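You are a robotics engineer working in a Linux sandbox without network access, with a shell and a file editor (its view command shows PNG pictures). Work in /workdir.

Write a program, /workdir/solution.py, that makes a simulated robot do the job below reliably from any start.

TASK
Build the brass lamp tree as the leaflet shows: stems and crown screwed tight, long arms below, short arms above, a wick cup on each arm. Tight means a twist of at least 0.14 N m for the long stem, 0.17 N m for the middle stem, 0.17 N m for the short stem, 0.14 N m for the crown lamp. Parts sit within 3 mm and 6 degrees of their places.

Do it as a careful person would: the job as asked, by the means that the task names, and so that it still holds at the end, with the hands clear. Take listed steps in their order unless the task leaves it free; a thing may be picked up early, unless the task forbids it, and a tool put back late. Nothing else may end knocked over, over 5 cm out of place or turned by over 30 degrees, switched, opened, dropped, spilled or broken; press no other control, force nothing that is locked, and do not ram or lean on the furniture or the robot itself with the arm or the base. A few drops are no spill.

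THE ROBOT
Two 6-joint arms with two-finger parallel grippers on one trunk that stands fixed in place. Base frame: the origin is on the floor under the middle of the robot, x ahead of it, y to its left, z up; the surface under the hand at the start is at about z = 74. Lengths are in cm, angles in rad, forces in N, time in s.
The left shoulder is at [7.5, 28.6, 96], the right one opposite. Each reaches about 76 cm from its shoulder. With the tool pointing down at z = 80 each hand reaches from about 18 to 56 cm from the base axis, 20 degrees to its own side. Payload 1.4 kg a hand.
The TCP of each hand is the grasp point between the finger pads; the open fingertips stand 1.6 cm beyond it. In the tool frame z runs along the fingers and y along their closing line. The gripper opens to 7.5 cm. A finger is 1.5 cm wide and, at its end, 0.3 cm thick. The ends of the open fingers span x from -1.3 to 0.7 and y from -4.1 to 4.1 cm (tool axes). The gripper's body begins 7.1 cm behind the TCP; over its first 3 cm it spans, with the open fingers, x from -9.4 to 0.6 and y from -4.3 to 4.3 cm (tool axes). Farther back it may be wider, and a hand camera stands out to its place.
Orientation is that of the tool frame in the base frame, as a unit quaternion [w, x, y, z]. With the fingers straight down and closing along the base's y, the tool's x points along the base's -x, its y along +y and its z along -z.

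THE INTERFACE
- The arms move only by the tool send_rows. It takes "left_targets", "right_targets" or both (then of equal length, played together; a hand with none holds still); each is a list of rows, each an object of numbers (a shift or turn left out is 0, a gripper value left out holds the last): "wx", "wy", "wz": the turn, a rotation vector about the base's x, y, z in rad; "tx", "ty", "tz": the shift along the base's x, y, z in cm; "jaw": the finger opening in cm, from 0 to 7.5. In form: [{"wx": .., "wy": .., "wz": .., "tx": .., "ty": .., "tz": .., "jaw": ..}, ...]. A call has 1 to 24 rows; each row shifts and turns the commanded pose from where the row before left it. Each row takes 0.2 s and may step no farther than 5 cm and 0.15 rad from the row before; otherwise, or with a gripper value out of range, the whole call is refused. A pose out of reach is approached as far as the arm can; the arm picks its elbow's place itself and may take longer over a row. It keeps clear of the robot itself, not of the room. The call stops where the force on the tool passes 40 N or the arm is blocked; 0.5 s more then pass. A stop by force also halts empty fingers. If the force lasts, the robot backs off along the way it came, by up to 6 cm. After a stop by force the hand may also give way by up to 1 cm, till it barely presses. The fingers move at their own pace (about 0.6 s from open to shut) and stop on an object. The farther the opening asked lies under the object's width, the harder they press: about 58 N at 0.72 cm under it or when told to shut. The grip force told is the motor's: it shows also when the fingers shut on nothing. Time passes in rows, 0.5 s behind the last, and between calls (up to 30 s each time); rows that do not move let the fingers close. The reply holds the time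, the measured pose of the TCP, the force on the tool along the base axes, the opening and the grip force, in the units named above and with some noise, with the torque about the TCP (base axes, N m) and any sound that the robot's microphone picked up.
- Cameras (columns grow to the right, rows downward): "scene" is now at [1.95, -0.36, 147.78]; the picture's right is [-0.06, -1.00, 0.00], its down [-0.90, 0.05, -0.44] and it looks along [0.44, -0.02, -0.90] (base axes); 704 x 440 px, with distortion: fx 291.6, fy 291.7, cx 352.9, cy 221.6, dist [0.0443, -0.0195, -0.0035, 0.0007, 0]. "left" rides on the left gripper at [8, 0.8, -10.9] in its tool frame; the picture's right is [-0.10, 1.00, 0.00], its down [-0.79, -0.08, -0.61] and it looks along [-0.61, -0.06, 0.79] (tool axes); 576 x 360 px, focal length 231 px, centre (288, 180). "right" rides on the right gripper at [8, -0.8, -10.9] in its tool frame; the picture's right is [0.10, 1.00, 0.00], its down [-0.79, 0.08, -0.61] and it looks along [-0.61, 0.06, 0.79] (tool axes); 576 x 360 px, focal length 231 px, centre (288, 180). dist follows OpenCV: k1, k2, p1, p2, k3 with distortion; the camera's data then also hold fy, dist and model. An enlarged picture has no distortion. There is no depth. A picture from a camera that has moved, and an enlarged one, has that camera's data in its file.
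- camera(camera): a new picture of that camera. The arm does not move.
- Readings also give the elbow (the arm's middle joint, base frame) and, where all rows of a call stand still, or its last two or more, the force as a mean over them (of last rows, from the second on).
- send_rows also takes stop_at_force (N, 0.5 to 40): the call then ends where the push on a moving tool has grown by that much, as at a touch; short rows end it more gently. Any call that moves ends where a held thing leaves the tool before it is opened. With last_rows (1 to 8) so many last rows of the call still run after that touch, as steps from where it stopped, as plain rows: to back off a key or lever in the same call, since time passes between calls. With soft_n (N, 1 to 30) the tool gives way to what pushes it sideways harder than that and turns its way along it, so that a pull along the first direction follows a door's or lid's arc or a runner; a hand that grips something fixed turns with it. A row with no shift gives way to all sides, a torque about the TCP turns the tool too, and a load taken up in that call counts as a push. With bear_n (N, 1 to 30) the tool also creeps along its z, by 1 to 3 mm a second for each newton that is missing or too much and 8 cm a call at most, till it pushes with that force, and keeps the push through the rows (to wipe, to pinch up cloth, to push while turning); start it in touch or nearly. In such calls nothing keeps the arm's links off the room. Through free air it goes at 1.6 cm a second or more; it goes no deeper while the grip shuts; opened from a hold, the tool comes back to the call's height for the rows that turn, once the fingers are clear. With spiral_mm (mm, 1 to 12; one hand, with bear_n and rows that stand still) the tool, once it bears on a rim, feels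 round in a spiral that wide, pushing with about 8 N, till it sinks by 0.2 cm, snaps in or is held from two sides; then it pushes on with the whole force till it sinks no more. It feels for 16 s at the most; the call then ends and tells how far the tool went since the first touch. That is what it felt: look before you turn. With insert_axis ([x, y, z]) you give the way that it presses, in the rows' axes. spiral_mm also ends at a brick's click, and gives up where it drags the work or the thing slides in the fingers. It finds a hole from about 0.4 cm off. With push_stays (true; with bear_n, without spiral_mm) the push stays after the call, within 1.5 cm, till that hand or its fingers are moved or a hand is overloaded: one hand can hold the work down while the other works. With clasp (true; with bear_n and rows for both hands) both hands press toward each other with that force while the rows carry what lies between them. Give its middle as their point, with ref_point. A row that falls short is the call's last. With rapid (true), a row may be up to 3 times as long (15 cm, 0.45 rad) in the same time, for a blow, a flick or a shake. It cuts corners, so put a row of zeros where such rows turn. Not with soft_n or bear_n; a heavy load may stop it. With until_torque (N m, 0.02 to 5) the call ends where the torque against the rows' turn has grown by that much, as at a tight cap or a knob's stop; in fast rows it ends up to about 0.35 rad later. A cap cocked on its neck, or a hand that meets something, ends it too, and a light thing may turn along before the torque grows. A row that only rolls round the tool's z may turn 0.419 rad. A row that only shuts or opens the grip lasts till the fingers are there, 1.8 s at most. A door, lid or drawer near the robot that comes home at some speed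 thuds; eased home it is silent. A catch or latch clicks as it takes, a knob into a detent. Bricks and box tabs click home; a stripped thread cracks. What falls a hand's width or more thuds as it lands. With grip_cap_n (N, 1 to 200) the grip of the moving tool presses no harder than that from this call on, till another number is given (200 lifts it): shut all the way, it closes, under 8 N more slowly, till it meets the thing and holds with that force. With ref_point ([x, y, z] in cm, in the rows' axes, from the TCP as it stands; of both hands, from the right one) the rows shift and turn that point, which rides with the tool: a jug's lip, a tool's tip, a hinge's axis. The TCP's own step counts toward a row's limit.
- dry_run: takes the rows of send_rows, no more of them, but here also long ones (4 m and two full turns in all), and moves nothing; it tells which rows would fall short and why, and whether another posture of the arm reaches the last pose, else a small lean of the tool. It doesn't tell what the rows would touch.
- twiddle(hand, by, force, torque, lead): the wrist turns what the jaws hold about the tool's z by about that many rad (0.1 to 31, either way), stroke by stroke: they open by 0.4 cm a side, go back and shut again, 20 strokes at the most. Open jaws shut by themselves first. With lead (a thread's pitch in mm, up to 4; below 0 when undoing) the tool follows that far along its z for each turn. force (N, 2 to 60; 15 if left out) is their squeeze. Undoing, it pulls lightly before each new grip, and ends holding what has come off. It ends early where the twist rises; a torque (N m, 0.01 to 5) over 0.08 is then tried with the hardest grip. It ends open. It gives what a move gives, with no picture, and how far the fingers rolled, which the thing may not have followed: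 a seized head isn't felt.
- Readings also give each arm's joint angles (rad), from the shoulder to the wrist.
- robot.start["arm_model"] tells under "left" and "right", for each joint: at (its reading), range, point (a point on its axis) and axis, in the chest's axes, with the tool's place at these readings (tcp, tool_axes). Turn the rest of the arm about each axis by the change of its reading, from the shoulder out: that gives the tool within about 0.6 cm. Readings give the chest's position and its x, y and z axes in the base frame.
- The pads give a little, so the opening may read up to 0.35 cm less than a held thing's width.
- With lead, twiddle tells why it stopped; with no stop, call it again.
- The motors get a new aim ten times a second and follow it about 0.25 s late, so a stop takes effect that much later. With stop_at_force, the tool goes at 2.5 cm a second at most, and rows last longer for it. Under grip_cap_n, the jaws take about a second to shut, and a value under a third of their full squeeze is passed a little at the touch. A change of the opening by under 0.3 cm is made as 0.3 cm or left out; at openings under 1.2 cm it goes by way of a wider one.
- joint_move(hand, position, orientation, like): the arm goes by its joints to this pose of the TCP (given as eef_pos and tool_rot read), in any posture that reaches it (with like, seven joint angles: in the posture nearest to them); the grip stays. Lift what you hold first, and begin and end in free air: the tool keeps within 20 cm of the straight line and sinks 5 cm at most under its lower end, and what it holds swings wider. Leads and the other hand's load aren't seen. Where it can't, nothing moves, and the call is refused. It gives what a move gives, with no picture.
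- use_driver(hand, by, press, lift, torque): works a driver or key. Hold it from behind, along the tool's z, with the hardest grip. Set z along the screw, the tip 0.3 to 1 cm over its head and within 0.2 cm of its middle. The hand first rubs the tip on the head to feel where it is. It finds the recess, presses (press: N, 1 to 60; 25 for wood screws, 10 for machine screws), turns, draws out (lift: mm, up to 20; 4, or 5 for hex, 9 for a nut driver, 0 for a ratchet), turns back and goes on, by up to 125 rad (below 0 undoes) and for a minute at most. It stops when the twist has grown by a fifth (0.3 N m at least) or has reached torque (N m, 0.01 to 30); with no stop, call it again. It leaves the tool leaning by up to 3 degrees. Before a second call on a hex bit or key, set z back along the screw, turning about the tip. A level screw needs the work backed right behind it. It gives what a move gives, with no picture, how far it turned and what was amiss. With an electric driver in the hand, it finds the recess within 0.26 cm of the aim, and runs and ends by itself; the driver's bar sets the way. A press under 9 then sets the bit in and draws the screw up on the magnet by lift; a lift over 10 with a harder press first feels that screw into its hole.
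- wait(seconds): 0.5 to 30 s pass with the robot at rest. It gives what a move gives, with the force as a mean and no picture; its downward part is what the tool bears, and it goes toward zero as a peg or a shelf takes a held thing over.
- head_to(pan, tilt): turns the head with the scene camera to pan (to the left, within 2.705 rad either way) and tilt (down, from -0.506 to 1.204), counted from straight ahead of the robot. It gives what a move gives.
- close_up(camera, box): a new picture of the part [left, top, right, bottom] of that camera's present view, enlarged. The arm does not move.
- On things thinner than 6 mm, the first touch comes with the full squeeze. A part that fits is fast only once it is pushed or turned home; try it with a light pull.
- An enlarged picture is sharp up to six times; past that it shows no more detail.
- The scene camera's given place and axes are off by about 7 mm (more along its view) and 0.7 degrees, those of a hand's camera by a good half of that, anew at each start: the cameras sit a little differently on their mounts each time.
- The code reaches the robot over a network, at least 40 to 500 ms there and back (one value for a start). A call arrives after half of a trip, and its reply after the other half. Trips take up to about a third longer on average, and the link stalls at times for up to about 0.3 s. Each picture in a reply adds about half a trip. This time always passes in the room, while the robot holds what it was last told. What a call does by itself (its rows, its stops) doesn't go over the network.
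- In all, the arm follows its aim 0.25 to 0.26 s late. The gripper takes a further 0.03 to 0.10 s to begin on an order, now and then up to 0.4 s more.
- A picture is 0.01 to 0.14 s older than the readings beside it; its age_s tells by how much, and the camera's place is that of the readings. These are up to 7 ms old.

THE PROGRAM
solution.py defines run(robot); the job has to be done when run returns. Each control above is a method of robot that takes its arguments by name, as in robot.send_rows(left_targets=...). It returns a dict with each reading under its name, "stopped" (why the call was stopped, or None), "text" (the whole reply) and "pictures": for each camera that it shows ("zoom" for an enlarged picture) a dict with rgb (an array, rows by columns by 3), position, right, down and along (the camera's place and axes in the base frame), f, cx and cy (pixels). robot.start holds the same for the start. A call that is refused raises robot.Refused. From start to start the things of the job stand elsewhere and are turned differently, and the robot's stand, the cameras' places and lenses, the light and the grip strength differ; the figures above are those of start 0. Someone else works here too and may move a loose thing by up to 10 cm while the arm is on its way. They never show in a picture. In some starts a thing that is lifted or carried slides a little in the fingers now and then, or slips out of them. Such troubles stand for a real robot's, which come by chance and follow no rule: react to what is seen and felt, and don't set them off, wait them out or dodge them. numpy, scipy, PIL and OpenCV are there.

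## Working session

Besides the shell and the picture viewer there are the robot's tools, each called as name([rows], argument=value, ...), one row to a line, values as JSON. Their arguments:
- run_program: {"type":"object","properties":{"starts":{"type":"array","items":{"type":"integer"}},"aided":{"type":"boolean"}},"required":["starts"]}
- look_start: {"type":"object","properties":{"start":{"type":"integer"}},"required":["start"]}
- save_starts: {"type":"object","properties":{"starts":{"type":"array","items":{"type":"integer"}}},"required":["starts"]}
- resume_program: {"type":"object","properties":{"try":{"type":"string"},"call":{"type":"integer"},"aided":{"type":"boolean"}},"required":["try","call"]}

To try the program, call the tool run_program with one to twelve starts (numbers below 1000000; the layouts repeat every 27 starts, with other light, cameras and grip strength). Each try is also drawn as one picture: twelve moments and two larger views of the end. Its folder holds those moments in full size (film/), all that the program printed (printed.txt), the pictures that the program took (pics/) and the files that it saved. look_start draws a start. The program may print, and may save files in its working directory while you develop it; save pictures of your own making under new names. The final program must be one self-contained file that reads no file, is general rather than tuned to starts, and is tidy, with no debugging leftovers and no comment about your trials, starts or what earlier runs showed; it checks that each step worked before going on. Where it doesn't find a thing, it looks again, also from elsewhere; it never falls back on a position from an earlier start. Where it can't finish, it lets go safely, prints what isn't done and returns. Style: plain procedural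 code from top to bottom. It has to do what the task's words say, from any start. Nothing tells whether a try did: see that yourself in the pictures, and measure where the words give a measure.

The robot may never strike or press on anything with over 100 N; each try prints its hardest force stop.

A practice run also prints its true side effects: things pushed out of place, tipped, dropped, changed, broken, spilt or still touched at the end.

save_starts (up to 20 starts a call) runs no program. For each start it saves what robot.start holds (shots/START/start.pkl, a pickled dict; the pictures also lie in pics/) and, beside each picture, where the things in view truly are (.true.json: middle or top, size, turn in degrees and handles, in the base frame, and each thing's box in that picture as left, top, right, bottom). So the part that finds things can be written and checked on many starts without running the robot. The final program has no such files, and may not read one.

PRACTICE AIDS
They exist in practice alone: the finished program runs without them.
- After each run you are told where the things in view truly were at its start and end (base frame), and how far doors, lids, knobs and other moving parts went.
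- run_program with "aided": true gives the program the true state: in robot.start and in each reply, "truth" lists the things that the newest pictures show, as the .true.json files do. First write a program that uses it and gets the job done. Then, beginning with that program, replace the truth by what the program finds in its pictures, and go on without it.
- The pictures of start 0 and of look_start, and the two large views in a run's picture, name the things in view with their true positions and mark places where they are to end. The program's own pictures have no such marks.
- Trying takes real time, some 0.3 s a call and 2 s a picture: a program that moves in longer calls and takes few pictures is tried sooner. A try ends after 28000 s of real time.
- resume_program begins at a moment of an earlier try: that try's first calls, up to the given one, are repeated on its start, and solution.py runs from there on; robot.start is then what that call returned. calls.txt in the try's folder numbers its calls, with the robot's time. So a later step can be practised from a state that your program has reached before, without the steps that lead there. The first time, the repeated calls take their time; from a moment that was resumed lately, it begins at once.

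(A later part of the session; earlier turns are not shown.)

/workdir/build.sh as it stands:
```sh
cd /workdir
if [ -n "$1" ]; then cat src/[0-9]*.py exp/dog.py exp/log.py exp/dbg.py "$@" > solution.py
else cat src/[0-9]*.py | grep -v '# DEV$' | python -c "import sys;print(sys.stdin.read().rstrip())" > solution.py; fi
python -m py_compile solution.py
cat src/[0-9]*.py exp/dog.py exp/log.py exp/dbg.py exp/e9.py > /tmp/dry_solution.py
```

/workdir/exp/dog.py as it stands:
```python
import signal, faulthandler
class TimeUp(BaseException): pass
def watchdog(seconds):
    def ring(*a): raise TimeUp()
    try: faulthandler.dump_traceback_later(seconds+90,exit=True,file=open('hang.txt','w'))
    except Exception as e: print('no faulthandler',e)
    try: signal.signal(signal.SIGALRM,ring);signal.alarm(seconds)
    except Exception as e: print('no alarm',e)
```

run_program(starts=[115,119,120,123,124,125,126,127,128,129,130,131])

```text
start 115: the program ran to its end; ended at 2922 s after 2060 calls; force stops 1, the hardest at 60 N; side effects: none; picture: runs/040_start115/film.png
truly, at the start (base frame, cm): lamp foot middle [57.5, -5.0, 76.4], turned -90.0 degrees; four-slot hub middle [42.8, 11.2, 74.9], turned 171.0 degrees; long lamp arm middle [46.2, -6.9, 75.4], turned -88.0 degrees; wick cup middle [44.6, -30.6, 75.4], turned -112.0 degrees; long lamp arm middle [71.5, -45.5, 75.4], turned 145.0 degrees; wick cup middle [37.6, -8.7, 75.4], turned -29.0 degrees; long lamp arm middle [70.2, -9.9, 75.4], turned 142.0 degrees; wick cup middle [49.3, -23.3, 75.4], turned -102.0 degrees; long lamp arm middle [58.1, -35.5, 75.9], turned -61.0 degrees; wick cup middle [52.0, -55.8, 75.4], turned 134.0 degrees; three-slot hub middle [55.5, 23.1, 74.9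], turned 23.0 degrees; short lamp arm middle [69.6, -31.1, 75.2], turned 83.0 degrees; wick cup middle [35.2, -24.5, 75.4], turned 66.0 degrees; short lamp arm middle [35.2, -39.8, 75.2], turned 99.0 degrees; wick cup middle [37.1, -2.1, 75.4], turned -89.0 degrees; short lamp arm middle [56.2, -46.6, 74.5], turned -14.0 degrees
truly, at the end (base frame, cm): lamp foot middle [37.9, -25.7, 76.4], turned -143.0 degrees; four-slot hub middle [38.0, -25.6, 85.1], turned 97.0 degrees; long lamp arm middle [33.5, -22.2, 85.9], turned 142.0 degrees; wick cup middle [35.8, -31.6, 95.3], turned -33.0 degrees; long lamp arm middle [42.4, -29.0, 85.9], turned -38.0 degrees; wick cup middle [43.6, -18.4, 88.0], turned 24.0 degrees; long lamp arm middle [34.6, -30.0, 85.9], turned -128.0 degrees; wick cup middle [30.7, -20.0, 88.0], turned -28.0 degrees; long lamp arm middle [41.4, -21.2, 85.9], turned 52.0 degrees; wick cup middle [44.3, -24.5, 95.3], turned -64.0 degrees; three-slot hub middle [38.0, -25.7, 92.3], turned 160.0 degrees; short lamp arm middle [42.1, -24.9, 93.2], turned 10.0 degrees; wick cup middle [32.3, -32.9, 88.0], turned -138.0 degrees; short lamp arm middle [36.5, -29.6, 93.2], turned -110.0 degrees; wick cup middle [33.9, -20.8, 95.3], turned -21.0 degrees; short lamp arm middle [35.3, -22.5, 93.2], turned 130.0 degrees
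Trouble: the long arm is out of reach
Trouble: the long arm is out of reach
Trouble: the long arm is out of reach
Trouble: the long arm is out of reach
Trouble: the long arm is out of reach
Trouble: the long arm is out of reach
Trouble: the right arm was stopped: stopped in row 5 (right hand): the force on the tool passed its limit at 60 N (the readings are from after the stop); the commanded pose is now the measured one
Trouble: the middle stem did not stay as it was set down
Trouble: the long arm is not in its place
Trouble: the long arm had to be swept into reach
Trouble: the right arm was stopped: stopped in row 8 (right hand): the held thing left the tool; the commanded pose is now the measured one
The lamp tree is built.

start 119: the program ran to its end; ended at 2229 s after 1478 calls; force stops 0; side effects: none; picture: runs/040_start119/film.png
truly, at the start (base frame, cm): lamp foot middle [46.2, 5.5, 76.4], turned 95.0 degrees; four-slot hub middle [44.7, 20.8, 74.9], turned -44.0 degrees; long lamp arm middle [52.6, -4.8, 75.4], turned 177.0 degrees; wick cup middle [50.3, -47.7, 75.4], turned 110.0 degrees; long lamp arm middle [62.5, -11.6, 75.4], turned 94.0 degrees; wick cup middle [25.5, 2.6, 75.4], turned 153.0 degrees; long lamp arm middle [45.9, -17.8, 75.7], turned 116.0 degrees; wick cup middle [36.7, -31.6, 75.4], turned 51.0 degrees; long lamp arm middle [64.1, 14.5, 75.4], turned 151.0 degrees; wick cup middle [27.2, -16.3, 75.4], turned 26.0 degrees; three-slot hub middle [34.3, 7.1, 74.9], turned -45.0 degrees; short lamp arm middle [53.4, -30.1, 76.0], turned -81.0 degrees; wick cup middle [64.4, -20.8, 75.4], turned -67.0 degrees; short lamp arm middle [61.2, -29.6, 74.5], turned -144.0 degrees; wick cup middle [34.2,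 -14.7, 75.4], turned 76.0 degrees; short lamp arm middle [55.2, -40.5, 75.2], turned 174.0 degrees
truly, at the end (base frame, cm): lamp foot middle [31.2, -45.1, 76.4], turned 68.0 degrees; four-slot hub middle [31.2, -45.2, 85.1], turned 154.0 degrees; long lamp arm middle [26.0, -47.0, 85.9], turned -161.0 degrees; wick cup middle [34.2, -53.9, 88.0], turned -93.0 degrees; long lamp arm middle [29.4, -40.0, 85.9], turned 109.0 degrees; wick cup middle [28.4, -50.9, 95.3], turned 35.0 degrees; long lamp arm middle [33.0, -50.4, 85.9], turned -71.0 degrees; wick cup middle [22.5, -48.2, 88.0], turned -138.0 degrees; long lamp arm middle [36.5, -43.4, 85.9], turned 19.0 degrees; wick cup middle [39.9, -42.2, 88.0], turned 151.0 degrees; three-slot hub middle [31.2, -45.2, 92.3], turned -86.0 degrees; short lamp arm middle [35.4, -44.9, 93.2], turned 4.0 degrees; wick cup middle [27.7, -39.9, 95.3], turned -150.0 degrees; short lamp arm middle [28.9, -41.7, 93.2], turned 124.0 degrees; wick cup middle [28.1, -36.5, 88.0], turned 86.0 degrees; short lamp arm middle [29.4, -48.9, 93.2], turned -116.0 degrees
Trouble: the three-slot hub is not where it was
Trouble: the fingers missed the short arm
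The lamp tree is built.

start 120: the program ran to its end; ended at 2561 s after 1508 calls; force stops 0; side effects: none; picture: runs/040_start120/film.png
truly, at the start (base frame, cm): lamp foot middle [58.7, 17.1, 76.4], turned -107.0 degrees; four-slot hub middle [50.4, 4.7, 74.9], turned -165.0 degrees; long lamp arm middle [73.5, -29.9, 75.4], turned -34.0 degrees; wick cup middle [43.1, 13.8, 75.4], turned -34.0 degrees; long lamp arm middle [67.2, -34.1, 75.4], turned -99.0 degrees; wick cup middle [38.2, -18.2, 75.4], turned -139.0 degrees; long lamp arm middle [72.2, 0.6, 75.4], turned -138.0 degrees; wick cup middle [44.9, -6.0, 75.4], turned 35.0 degrees; long lamp arm middle [56.6, -24.5, 74.7], turned -106.0 degrees; wick cup middle [36.8, -11.6, 75.4], turned 172.0 degrees; three-slot hub middle [41.3, 34.9, 74.9], turned -121.0 degrees; short lamp arm middle [55.9, -35.0, 75.2], turned 22.0 degrees; wick cup middle [48.3, -13.2, 75.4], turned 87.0 degrees; short lamp arm middle [53.1, -6.2, 75.2], turned 158.0 degrees; wick cup middle [47.3, -25.6, 75.4], turned 6.0 degrees; short lamp arm middle [41.0, -31.3, 75.2], turned -102.0 degrees
truly, at the end (base frame, cm): lamp foot middle [38.6, 20.7, 76.4], turned -36.0 degrees; four-slot hub middle [38.6, 20.7, 85.1], turned -105.0 degrees; long lamp arm middle [43.4, 23.5, 85.9], turned 30.0 degrees; wick cup middle [46.5, 25.4, 88.0], turned 145.0 degrees; long lamp arm middle [33.8, 18.0, 85.9], turned -150.0 degrees; wick cup middle [39.9, 27.0, 95.3], turned 0.0 degrees; long lamp arm middle [35.8, 25.5, 85.9], turned 120.0 degrees; wick cup middle [33.9, 28.7, 88.0], turned 35.0 degrees; long lamp arm middle [41.4, 15.9, 85.9], turned -60.0 degrees; wick cup middle [30.6, 16.1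, 88.0], turned 28.0 degrees; three-slot hub middle [38.6, 20.7, 92.3], turned -12.0 degrees; short lamp arm middle [39.4, 24.8, 93.2], turned 78.0 degrees; wick cup middle [43.2, 12.8, 88.0], turned -167.0 degrees; short lamp arm middle [34.7, 19.4, 93.2], turned -162.0 degrees; wick cup middle [32.6, 18.8, 95.3], turned 96.0 degrees; short lamp arm middle [41.7, 18.0, 93.2], turned -42.0 degrees
Trouble: the long arm does not sit in its place
The lamp tree is built.

start 123: the program ran to its end; ended at 2366 s after 1449 calls; force stops 0; side effects: none; picture: runs/040_start123/film.png
truly, at the start (base frame, cm): lamp foot middle [44.3, -12.4, 76.4], turned -95.0 degrees; four-slot hub middle [22.7, 12.9, 74.9], turned 0.0 degrees; long lamp arm middle [57.6, -25.0, 75.4], turned 78.0 degrees; wick cup middle [37.2, -24.8, 75.4], turned -60.0 degrees; long lamp arm middle [40.7, -58.2, 75.4], turned 59.0 degrees; wick cup middle [22.2, -25.0, 75.4], turned 158.0 degrees; long lamp arm middle [51.3, -21.0, 74.5], turned 163.0 degrees; wick cup middle [63.7, -34.0, 75.4], turned 6.0 degrees; long lamp arm middle [54.3, -13.0, 75.4], turned 97.0 degrees; wick cup middle [38.9, -47.4, 75.4], turned -173.0 degrees; three-slot hub middle [33.4, 14.4, 74.9], turned 157.0 degrees; short lamp arm middle [59.4, -41.1, 75.2], turned 177.0 degrees; wick cup middle [24.4, -10.9, 75.4], turned 54.0 degrees; short lamp arm middle [25.8, -50.1, 75.2], turned -48.0 degrees; wick cup middle [32.1, -10.5, 75.4], turned 108.0 degrees; short lamp arm middle [44.7, -31.3, 75.3], turned 80.0 degrees
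truly, at the end (base frame, cm): lamp foot middle [36.4, -18.2, 76.4], turned -69.0 degrees; four-slot hub middle [36.3, -18.2, 85.1], turned -62.0 degrees; long lamp arm middle [31.0, -16.6, 85.9], turned 163.0 degrees; wick cup middle [42.0, -15.2, 95.3], turned -109.0 degrees; long lamp arm middle [41.7, -19.8, 85.9], turned -17.0 degrees; wick cup middle [39.0, -9.4, 88.0], turned -5.0 degrees; long lamp arm middle [38.0, -12.9, 85.9], turned 73.0 degrees; wick cup middle [36.2, -24.5, 95.3], turned 12.0 degrees; long lamp arm middle [34.7, -23.5, 85.9], turned -107.0 degrees; wick cup middle [30.9, -14.9, 95.3], turned -92.0 degrees; three-slot hub middle [36.3, -18.2, 92.3], turned -61.0 degrees; short lamp arm middle [32.8, -16.0, 93.2], turned 148.0 degrees; wick cup middle [45.1, -20.9, 88.0], turned -121.0 degrees; short lamp arm middle [40.0, -16.2, 93.2], turned 29.0 degrees; wick cup middle [27.6, -15.6, 88.0], turned 85.0 degrees; short lamp arm middle [36.2, -22.3, 93.2], turned -91.0 degrees
Trouble: the long arm has shifted in the fingers
The lamp tree is built.

start 124: the program ran to its end; ended at 2152 s after 1357 calls; force stops 0; side effects: none; picture: runs/040_start124/film.png
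truly, at the start (base frame, cm): lamp foot middle [50.8, 5.6, 76.4], turned 178.0 degrees; four-slot hub middle [51.4, 42.0, 74.9], turned 107.0 degrees; long lamp arm middle [50.6, -8.9, 76.2], turned 106.0 degrees; wick cup middle [31.7, -9.4, 75.4], turned -106.0 degrees; long lamp arm middle [48.1, -39.4, 75.4], turned 177.0 degrees; wick cup middle [40.6, -14.8, 75.4], turned -84.0 degrees; long lamp arm middle [67.0, -30.1, 75.4], turned -95.0 degrees; wick cup middle [42.5, -33.5, 75.4], turned -134.0 degrees; long lamp arm middle [66.8, -43.7, 75.4], turned -39.0 degrees; wick cup middle [42.5, -25.1, 75.4], turned 180.0 degrees; three-slot hub middle [42.2, -6.1, 74.9], turned -54.0 degrees; short lamp arm middle [52.9, -22.5, 76.0], turned -120.0 degrees; wick cup middle [68.4, -1.5, 75.4], turned 10.0 degrees; short lamp arm middle [68.6, -19.8, 75.2], turned -178.0 degrees; wick cup middle [31.1, -25.7, 75.4], turned 137.0 degrees; short lamp arm middle [51.3, -32.9, 75.1], turned 74.0 degrees
truly, at the end (base frame, cm): lamp foot middle [34.0, -44.5, 76.4], turned -93.0 degrees; four-slot hub middle [34.0, -44.5, 85.1], turned -117.0 degrees; long lamp arm middle [35.6, -49.8, 85.9], turned -72.0 degrees; wick cup middle [34.3, -50.8, 95.3], turned -34.0 degrees; long lamp arm middle [32.3, -39.2, 85.9], turned 108.0 degrees; wick cup middle [28.3, -41.6, 95.3], turned 38.0 degrees; long lamp arm middle [28.7, -46.2, 85.9], turned -162.0 degrees; wick cup middle [31.1, -35.7, 88.0], turned -132.0 degrees; long lamp arm middle [39.2, -42.8, 85.9], turned 18.0 degrees; wick cup middle [42.7, -41.7, 88.0], turned 121.0 degrees; three-slot hub middle [34.0, -44.4, 92.3], turned -57.0 degrees; short lamp arm middle [30.3, -42.6, 93.2], turned 153.0 degrees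; wick cup middle [39.3, -40.9, 95.3], turned -86.0 degrees; short lamp arm middle [34.2, -48.6, 93.2], turned -87.0 degrees; wick cup middle [36.7, -53.2, 88.0], turned 95.0 degrees; short lamp arm middle [37.5, -42.2, 93.2], turned 33.0 degrees
The lamp tree is built.

start 125: the program ran to its end; ended at 2276 s after 1534 calls; force stops 0; side effects: none; picture: runs/040_start125/film.png
truly, at the start (base frame, cm): lamp foot middle [60.5, 9.5, 76.4], turned 94.0 degrees; four-slot hub middle [36.6, 19.0, 74.9], turned 162.0 degrees; long lamp arm middle [36.9, 3.7, 75.4], turned 115.0 degrees; wick cup middle [44.0, 11.0, 75.4], turned 151.0 degrees; long lamp arm middle [52.1, -5.9, 75.4], turned 44.0 degrees; wick cup middle [41.8, -16.8, 75.4], turned -159.0 degrees; long lamp arm middle [41.0, -38.8, 75.4], turned -79.0 degrees; wick cup middle [32.8, -6.8, 75.4], turned 94.0 degrees; long lamp arm middle [67.1, -4.4, 75.4], turned 109.0 degrees; wick cup middle [68.7, -21.0, 75.4], turned 15.0 degrees; three-slot hub middle [49.5, 28.2, 74.9], turned 75.0 degrees; short lamp arm middle [58.5, -41.7, 75.2], turned 67.0 degrees; wick cup middle [38.3, -24.1, 75.4], turned -113.0 degrees; short lamp arm middle [50.0, -40.6, 75.2], turned 12.0 degrees; wick cup middle [33.0, -34.8, 75.4], turned -123.0 degrees; short lamp arm middle [41.3, -6.5, 75.2], turned 172.0 degrees
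truly, at the end (base frame, cm): lamp foot middle [34.2, 45.2, 76.4], turned 61.0 degrees; four-slot hub middle [34.2, 45.2, 85.1], turned 32.0 degrees; long lamp arm middle [33.0, 39.8, 85.9], turned -103.0 degrees; wick cup middle [32.2, 36.2, 88.0], turned -102.0 degrees; long lamp arm middle [39.6, 44.0, 85.9], turned -13.0 degrees; wick cup middle [36.2, 54.1, 88.0], turned -155.0 degrees; wick cup middle [43.2, 43.2, 88.0], turned -48.0 degrees; long lamp arm middle [28.8, 46.4, 85.9], turned 167.0 degrees; wick cup middle [27.9, 44.9, 95.3], turned -36.0 degrees; three-slot hub middle [34.2, 45.2, 92.3], turned 93.0 degrees; short lamp arm middle [36.5, 41.7, 93.2], turned -57.0 degrees; wick cup middle [25.2, 47.2, 88.0], turned -77.0 degrees; short lamp arm middle [36.1, 48.9, 93.2], turned 63.0 degrees; wick cup middle [37.7, 39.8, 95.3], turned -5.0 degrees; short lamp arm middle [30.1, 45.0, 93.2], turned -177.0 degrees; wick cup middle [37.1, 50.9, 95.3], turned -138.0 degrees
Trouble: the middle stem is not where it was
Trouble: the left arm was stopped: stopped in row 7 (left hand): the held thing left the tool; the commanded pose is now the measured one
Trouble: the left arm was stopped: stopped in row 8 (left hand): the held thing left the tool; the commanded pose is now the measured one
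The lamp tree is built.

start 126: the program ran to its end; ended at 2371 s after 1496 calls; force stops 0; side effects: none; picture: runs/040_start126/film.png
truly, at the start (base frame, cm): lamp foot middle [59.7, 9.1, 76.4], turned 46.0 degrees; four-slot hub middle [61.6, 48.2, 74.9], turned -3.0 degrees; long lamp arm middle [60.4, -40.7, 75.4], turned -105.0 degrees; wick cup middle [47.2, -5.7, 75.4], turned -121.0 degrees; long lamp arm middle [60.2, -8.1, 75.9], turned -104.0 degrees; wick cup middle [40.0, -17.7, 75.4], turned -93.0 degrees; long lamp arm middle [57.0, -21.9, 75.4], turned -87.0 degrees; wick cup middle [46.6, -18.6, 75.4], turned -106.0 degrees; long lamp arm middle [47.2, -38.3, 75.4], turned 174.0 degrees; wick cup middle [51.1, -31.7, 75.4], turned 48.0 degrees; three-slot hub middle [38.4, 12.4, 74.9], turned -157.0 degrees; short lamp arm middle [72.9, -3.9, 75.2], turned 120.0 degrees; wick cup middle [37.8, 3.1, 75.4], turned -165.0 degrees; short lamp arm middle [43.0, -30.5, 75.2], turned 63.0 degrees; wick cup middle [44.0, 2.5, 75.4], turned 180.0 degrees; short lamp arm middle [71.8, -34.5, 75.2], turned -42.0 degrees
truly, at the end (base frame, cm): lamp foot middle [38.6, -39.5, 76.4], turned 29.0 degrees; four-slot hub middle [38.6, -39.4, 85.1], turned 73.0 degrees; long lamp arm middle [41.2, -44.4, 85.9], turned -62.0 degrees; wick cup middle [42.6, -44.3, 95.3], turned 94.0 degrees; long lamp arm middle [33.7, -42.0, 85.9], turned -152.0 degrees; wick cup middle [30.4, -43.7, 88.0], turned -140.0 degrees; long lamp arm middle [43.5, -36.8, 85.9], turned 28.0 degrees; wick cup middle [42.9, -47.6, 88.0], turned -5.0 degrees; long lamp arm middle [36.0, -34.5, 85.9], turned 118.0 degrees; wick cup middle [46.7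, -35.1, 88.0], turned 39.0 degrees; three-slot hub middle [38.5, -39.5, 92.3], turned 100.0 degrees; short lamp arm middle [34.4, -40.3, 93.2], turned -170.0 degrees; wick cup middle [32.2, -40.6, 95.3], turned 112.0 degrees; short lamp arm middle [41.2, -42.6, 93.2], turned -50.0 degrees; wick cup middle [40.7, -33.5, 95.3], turned 132.0 degrees; short lamp arm middle [39.9, -35.6, 93.2], turned 71.0 degrees
Trouble: the short arm had to be swept into reach
The lamp tree is built.

start 127: the program ran to its end; ended at 2199 s after 1435 calls; force stops 0; side effects: none; picture: runs/040_start127/film.png
truly, at the start (base frame, cm): lamp foot middle [29.8, 9.7, 76.4], turned -105.0 degrees; four-slot hub middle [45.5, 10.8, 74.9], turned 173.0 degrees; long lamp arm middle [44.7, -35.1, 75.4], turned 82.0 degrees; wick cup middle [36.3, -11.6, 75.4], turned -58.0 degrees; long lamp arm middle [55.3, -5.6, 75.4], turned -77.0 degrees; wick cup middle [25.8, -27.9, 75.4], turned -165.0 degrees; long lamp arm middle [48.0, -14.5, 75.4], turned -44.0 degrees; wick cup middle [37.9, -25.4, 75.4], turned 17.0 degrees; long lamp arm middle [25.6, -39.7, 75.4], turned 113.0 degrees; wick cup middle [27.6, -17.9, 75.4], turned 99.0 degrees; three-slot hub middle [31.1, 32.0, 74.9], turned -85.0 degrees; short lamp arm middle [59.4, -26.3, 75.2], turned -91.0 degrees; wick cup middle [49.2, -0.1, 75.4], turned -165.0 degrees; short lamp arm middle [56.4, -53.7, 75.2], turned 39.0 degrees; wick cup middle [35.1, -43.7, 75.4], turned -13.0 degrees; wick cup middle [42.3, -57.7, 75.4], turned 168.0 degrees
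truly, at the end (base frame, cm): lamp foot middle [31.1, -9.3, 76.4], turned 145.0 degrees; four-slot hub middle [31.1, -9.3, 85.1], turned 133.0 degrees; long lamp arm middle [31.3, -3.7, 85.9], turned 88.0 degrees; wick cup middle [35.2, -4.4, 95.3], turned -58.0 degrees; long lamp arm middle [25.5, -9.1, 85.9], turned 178.0 degrees; wick cup middle [31.4, -0.1, 88.0], turned 73.0 degrees; long lamp arm middle [36.6, -9.5, 85.9], turned -2.0 degrees; wick cup middle [40.2, -9.7, 88.0], turned 42.0 degrees; long lamp arm middle [30.9, -14.8, 85.9], turned -92.0 degrees; wick cup middle [24.9, -8.2, 95.3], turned 135.0 degrees; three-slot hub middle [31.1, -9.3, 92.3], turned -40.0 degrees; short lamp arm middle [27.0, -8.6, 93.2], turned 170.0 degrees; wick cup middle [21.9, -8.9, 88.0], turned 65.0 degrees; short lamp arm middle [33.8, -6.1, 93.2], turned 50.0 degrees; wick cup middle [30.7, -18.5, 88.0], turned -37.0 degrees; short lamp arm middle [32.6, -13.2, 93.2], turned -70.0 degrees
The lamp tree is built.

start 128: the program ran to its end; ended at 2220 s after 1450 calls; force stops 0; side effects: none; picture: runs/040_start128/film.png
truly, at the start (base frame, cm): lamp foot middle [51.5, 4.2, 76.4], turned 12.0 degrees; four-slot hub middle [25.9, 3.9, 74.9], turned 61.0 degrees; long lamp arm middle [35.5, -16.3, 75.4], turned 102.0 degrees; wick cup middle [26.2, -9.3, 75.4], turned -165.0 degrees; long lamp arm middle [55.4, -35.8, 75.4], turned 68.0 degrees; wick cup middle [56.3, -10.7, 75.4], turned 31.0 degrees; long lamp arm middle [39.5, -42.0, 75.4], turned 99.0 degrees; wick cup middle [26.0, -38.9, 75.4], turned 16.0 degrees; long lamp arm middle [43.1, -10.4, 75.4], turned 2.0 degrees; wick cup middle [32.4, -48.4, 75.4], turned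 -115.0 degrees; three-slot hub middle [23.6, 16.4, 74.9], turned 140.0 degrees; short lamp arm middle [46.8, -34.6, 75.3], turned 158.0 degrees; wick cup middle [31.7, -31.5, 75.4], turned 57.0 degrees; short lamp arm middle [57.4, -17.7, 75.2], turned -168.0 degrees; wick cup middle [38.5, -27.3, 75.4], turned 170.0 degrees; short lamp arm middle [51.6, -46.2, 75.2], turned 157.0 degrees
truly, at the end (base frame, cm): lamp foot middle [30.4, -15.1, 76.4], turned -144.0 degrees; four-slot hub middle [30.4, -15.2, 85.1], turned 122.0 degrees; long lamp arm middle [31.5, -9.7, 85.9], turned 77.0 degrees; wick cup middle [33.3, -9.4, 95.3], turned 172.0 degrees; long lamp arm middle [24.9, -14.0, 85.9], turned 167.0 degrees; wick cup middle [28.4, -24.2, 88.0], turned -11.0 degrees; long lamp arm middle [29.2, -20.6, 85.9], turned -103.0 degrees; wick cup middle [21.4, -13.2, 88.0], turned -166.0 degrees; long lamp arm middle [35.8, -16.4, 85.9], turned -13.0 degrees; wick cup middle [39.3, -17.2, 88.0], turned 126.0 degrees; three-slot hub middle [30.4, -15.1, 92.3], turned -28.0 degrees; short lamp arm middle [26.2, -15.2, 93.2], turned -178.0 degrees; wick cup middle [32.4, -6.2, 88.0], turned -41.0 degrees; short lamp arm middle [32.3, -11.4, 93.2], turned 62.0 degrees; wick cup middle [24.0, -15.3, 95.3], turned 155.0 degrees; wick cup middle [33.8, -20.4, 95.3], turned 69.0 degrees
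Trouble: the right arm was stopped: stopped in row 7 (right hand): the held thing left the tool; the commanded pose is now the measured one
The lamp tree is built.

start 129: the program ran to its end; ended at 2314 s after 1569 calls; force stops 0; side effects: none; picture: runs/040_start129/film.png
truly, at the start (base frame, cm): lamp foot middle [46.5, 1.0, 76.4], turned 84.0 degrees; four-slot hub middle [65.9, -0.6, 74.9], turned 2.0 degrees; long lamp arm middle [58.6, -14.7, 75.4], turned -167.0 degrees; wick cup middle [45.9, -18.4, 75.4], turned -26.0 degrees; wick cup middle [41.9, -52.4, 75.4], turned 5.0 degrees; long lamp arm middle [33.1, -8.7, 75.4], turned 101.0 degrees; wick cup middle [44.4, -31.2, 75.4], turned -175.0 degrees; long lamp arm middle [67.8, -8.1, 75.4], turned 167.0 degrees; wick cup middle [58.4, -56.4, 75.4], turned 80.0 degrees; three-slot hub middle [53.9, 31.3, 74.9], turned -95.0 degrees; short lamp arm middle [58.2, -7.3, 75.2], turned 134.0 degrees; wick cup middle [41.3, -40.8, 75.4], turned 156.0 degrees; short lamp arm middle [66.2, -28.3, 75.2], turned -93.0 degrees; wick cup middle [37.0, -23.8, 75.4], turned 82.0 degrees; wick cup middle [32.1, -32.8, 75.4], turned -59.0 degrees; long stem middle [60.6, 24.9, 75.3], turned 14.0 degrees
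truly, at the end (base frame, cm): lamp foot middle [33.7, -8.9, 76.4], turned -73.0 degrees; four-slot hub middle [33.7, -8.8, 85.1], turned 35.0 degrees; long lamp arm middle [32.7, -14.3, 85.9], turned -100.0 degrees; wick cup middle [24.6, -7.3, 88.0], turned 138.0 degrees; long lamp arm middle [39.1, -9.8, 85.9], turned -10.0 degrees; wick cup middle [30.0, -3.6, 95.3], turned 101.0 degrees; long lamp arm middle [34.6, -3.3, 85.9], turned 80.0 degrees; wick cup middle [42.7, -10.4, 88.0], turned 83.0 degrees; long lamp arm middle [28.2, -7.9, 85.9], turned 170.0 degrees; wick cup middle [30.9, -14.6, 95.3], turned -158.0 degrees; three-slot hub middle [33.6, -8.8, 92.3], turned -85.0 degrees; short lamp arm middle [37.8, -8.5, 93.2], turned 5.0 degrees; wick cup middle [40.0, -8.3, 95.3], turned -109.0 degrees; short lamp arm middle [31.2, -5.4, 93.2], turned 125.0 degrees; wick cup middle [35.3, 0.3, 88.0], turned -160.0 degrees; short lamp arm middle [31.9, -12.6, 93.2], turned -115.0 degrees
Trouble: the right arm was stopped: stopped in row 6 (right hand): the held thing left the tool; the commanded pose is now the measured one
The lamp tree is built.

start 130: the program ran to its end; ended at 2000 s after 1215 calls; force stops 0; side effects: none; picture: runs/040_start130/film.png
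truly, at the start (base frame, cm): lamp foot middle [54.2, -12.9, 76.4], turned 160.0 degrees; four-slot hub middle [68.7, -8.0, 74.9], turned -158.0 degrees; long lamp arm middle [64.9, -0.2, 75.4], turned 7.0 degrees; wick cup middle [46.1, -49.3, 75.4], turned 92.0 degrees; long lamp arm middle [33.5, -13.4, 75.4], turned 106.0 degrees; wick cup middle [40.3, -37.7, 75.4], turned -129.0 degrees; long lamp arm middle [53.2, -48.9, 75.7], turned -120.0 degrees; wick cup middle [68.9, -26.7, 75.4], turned 165.0 degrees; long lamp arm middle [54.6, -39.8, 76.2], turned -88.0 degrees; wick cup middle [49.4, -60.7, 75.4], turned -63.0 degrees; three-slot hub middle [46.8, 10.3, 74.9], turned -63.0 degrees; short lamp arm middle [36.3, -31.2, 75.2], turned 145.0 degrees; wick cup middle [41.2, -5.3, 75.4], turned -146.0 degrees; short lamp arm middle [49.6, -36.2, 75.2], turned 88.0 degrees; wick cup middle [29.1, -37.5, 75.4], turned 38.0 degrees; short lamp arm middle [59.5, -55.9, 75.2], turned 114.0 degrees
truly, at the end (base frame, cm): lamp foot middle [35.6, -17.1, 76.4], turned -59.0 degrees; four-slot hub middle [35.5, -17.1, 85.1], turned 27.0 degrees; long lamp arm middle [30.2, -15.4, 85.9], turned 162.0 degrees; wick cup middle [41.2, -20.0, 95.3], turned 135.0 degrees; long lamp arm middle [33.8, -22.4, 85.9], turned -108.0 degrees; wick cup middle [32.6, -25.8, 88.0], turned 110.0 degrees; long lamp arm middle [40.8, -18.9, 85.9], turned -18.0 degrees; wick cup middle [35.3, -10.7, 95.3], turned -106.0 degrees; long lamp arm middle [37.2, -11.8, 85.9], turned 72.0 degrees; wick cup middle [30.2, -20.4, 95.3], turned -8.0 degrees; three-slot hub middle [35.6, -17.1, 92.3], turned -118.0 degrees; short lamp arm middle [35.4, -12.9, 93.2], turned 92.0 degrees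; wick cup middle [26.8, -14.3, 88.0], turned -172.0 degrees; short lamp arm middle [39.3, -19.0, 93.2], turned -28.0 degrees; wick cup middle [44.3, -20.0, 88.0], turned 34.0 degrees; short lamp arm middle [32.0, -19.2, 93.2], turned -148.0 degrees
The lamp tree is built.

start 131: the program ran to its end; ended at 3128 s after 1642 calls; force stops 0; side effects: none; picture: runs/040_start131/film.png
truly, at the start (base frame, cm): lamp foot middle [53.4, -9.6, 76.4], turned -96.0 degrees; four-slot hub middle [53.3, 5.8, 74.9], turned -79.0 degrees; long lamp arm middle [38.3, -0.9, 75.4], turned -136.0 degrees; wick cup middle [70.5, -24.6, 75.4], turned 172.0 degrees; long lamp arm middle [48.3, -44.2, 75.4], turned -26.0 degrees; wick cup middle [34.4, -17.4, 75.4], turned -44.0 degrees; long lamp arm middle [31.4, -38.1, 75.4], turned -137.0 degrees; wick cup middle [75.2, -41.3, 75.4], turned 57.0 degrees; long lamp arm middle [38.5, -48.2, 75.4], turned -52.0 degrees; wick cup middle [43.2, -21.0, 75.4], turned 145.0 degrees; three-slot hub middle [68.6, 9.0, 74.9], turned 164.0 degrees; short lamp arm middle [48.9, -36.2, 74.5], turned -8.0 degrees; wick cup middle [46.2, 7.8, 75.4], turned -172.0 degrees; short lamp arm middle [55.3, -54.4, 75.2], turned 58.0 degrees; wick cup middle [30.1, -6.0, 75.4], turned -37.0 degrees; short lamp arm middle [67.4, -34.3, 75.2], turned 131.0 degrees
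truly, at the end (base frame, cm): lamp foot middle [36.8, -18.4, 76.4], turned 58.0 degrees; four-slot hub middle [36.8, -18.3, 85.1], turned -69.0 degrees; long lamp arm middle [34.5, -23.4, 85.9], turned -114.0 degrees; wick cup middle [33.0, -26.7, 88.0], turned -125.0 degrees; long lamp arm middle [31.8, -16.0, 85.9], turned 156.0 degrees; wick cup middle [31.7, -14.5, 95.3], turned 89.0 degrees; long lamp arm middle [39.1, -13.3, 85.9], turned 66.0 degrees; wick cup middle [42.6, -15.8, 95.3], turned -179.0 degrees; long lamp arm middle [41.9, -20.7, 85.9], turned -24.0 degrees; wick cup middle [40.6, -10.0, 88.0], turned 101.0 degrees; three-slot hub middle [36.8, -18.3, 92.3], turned -67.0 degrees; short lamp arm middle [40.6, -16.7, 93.2], turned 23.0 degrees; wick cup middle [28.4, -14.6, 88.0], turned 128.0 degrees; short lamp arm middle [33.5, -15.8, 93.2], turned 143.0 degrees; wick cup middle [36.0, -24.6, 95.3], turned 82.0 degrees; short lamp arm middle [36.3, -22.5, 93.2], turned -97.0 degrees
Trouble: the cup is not where it was
Trouble: the cup had to be swept into reach
Trouble: the cup has shifted in the fingers
The lamp tree is built.
```

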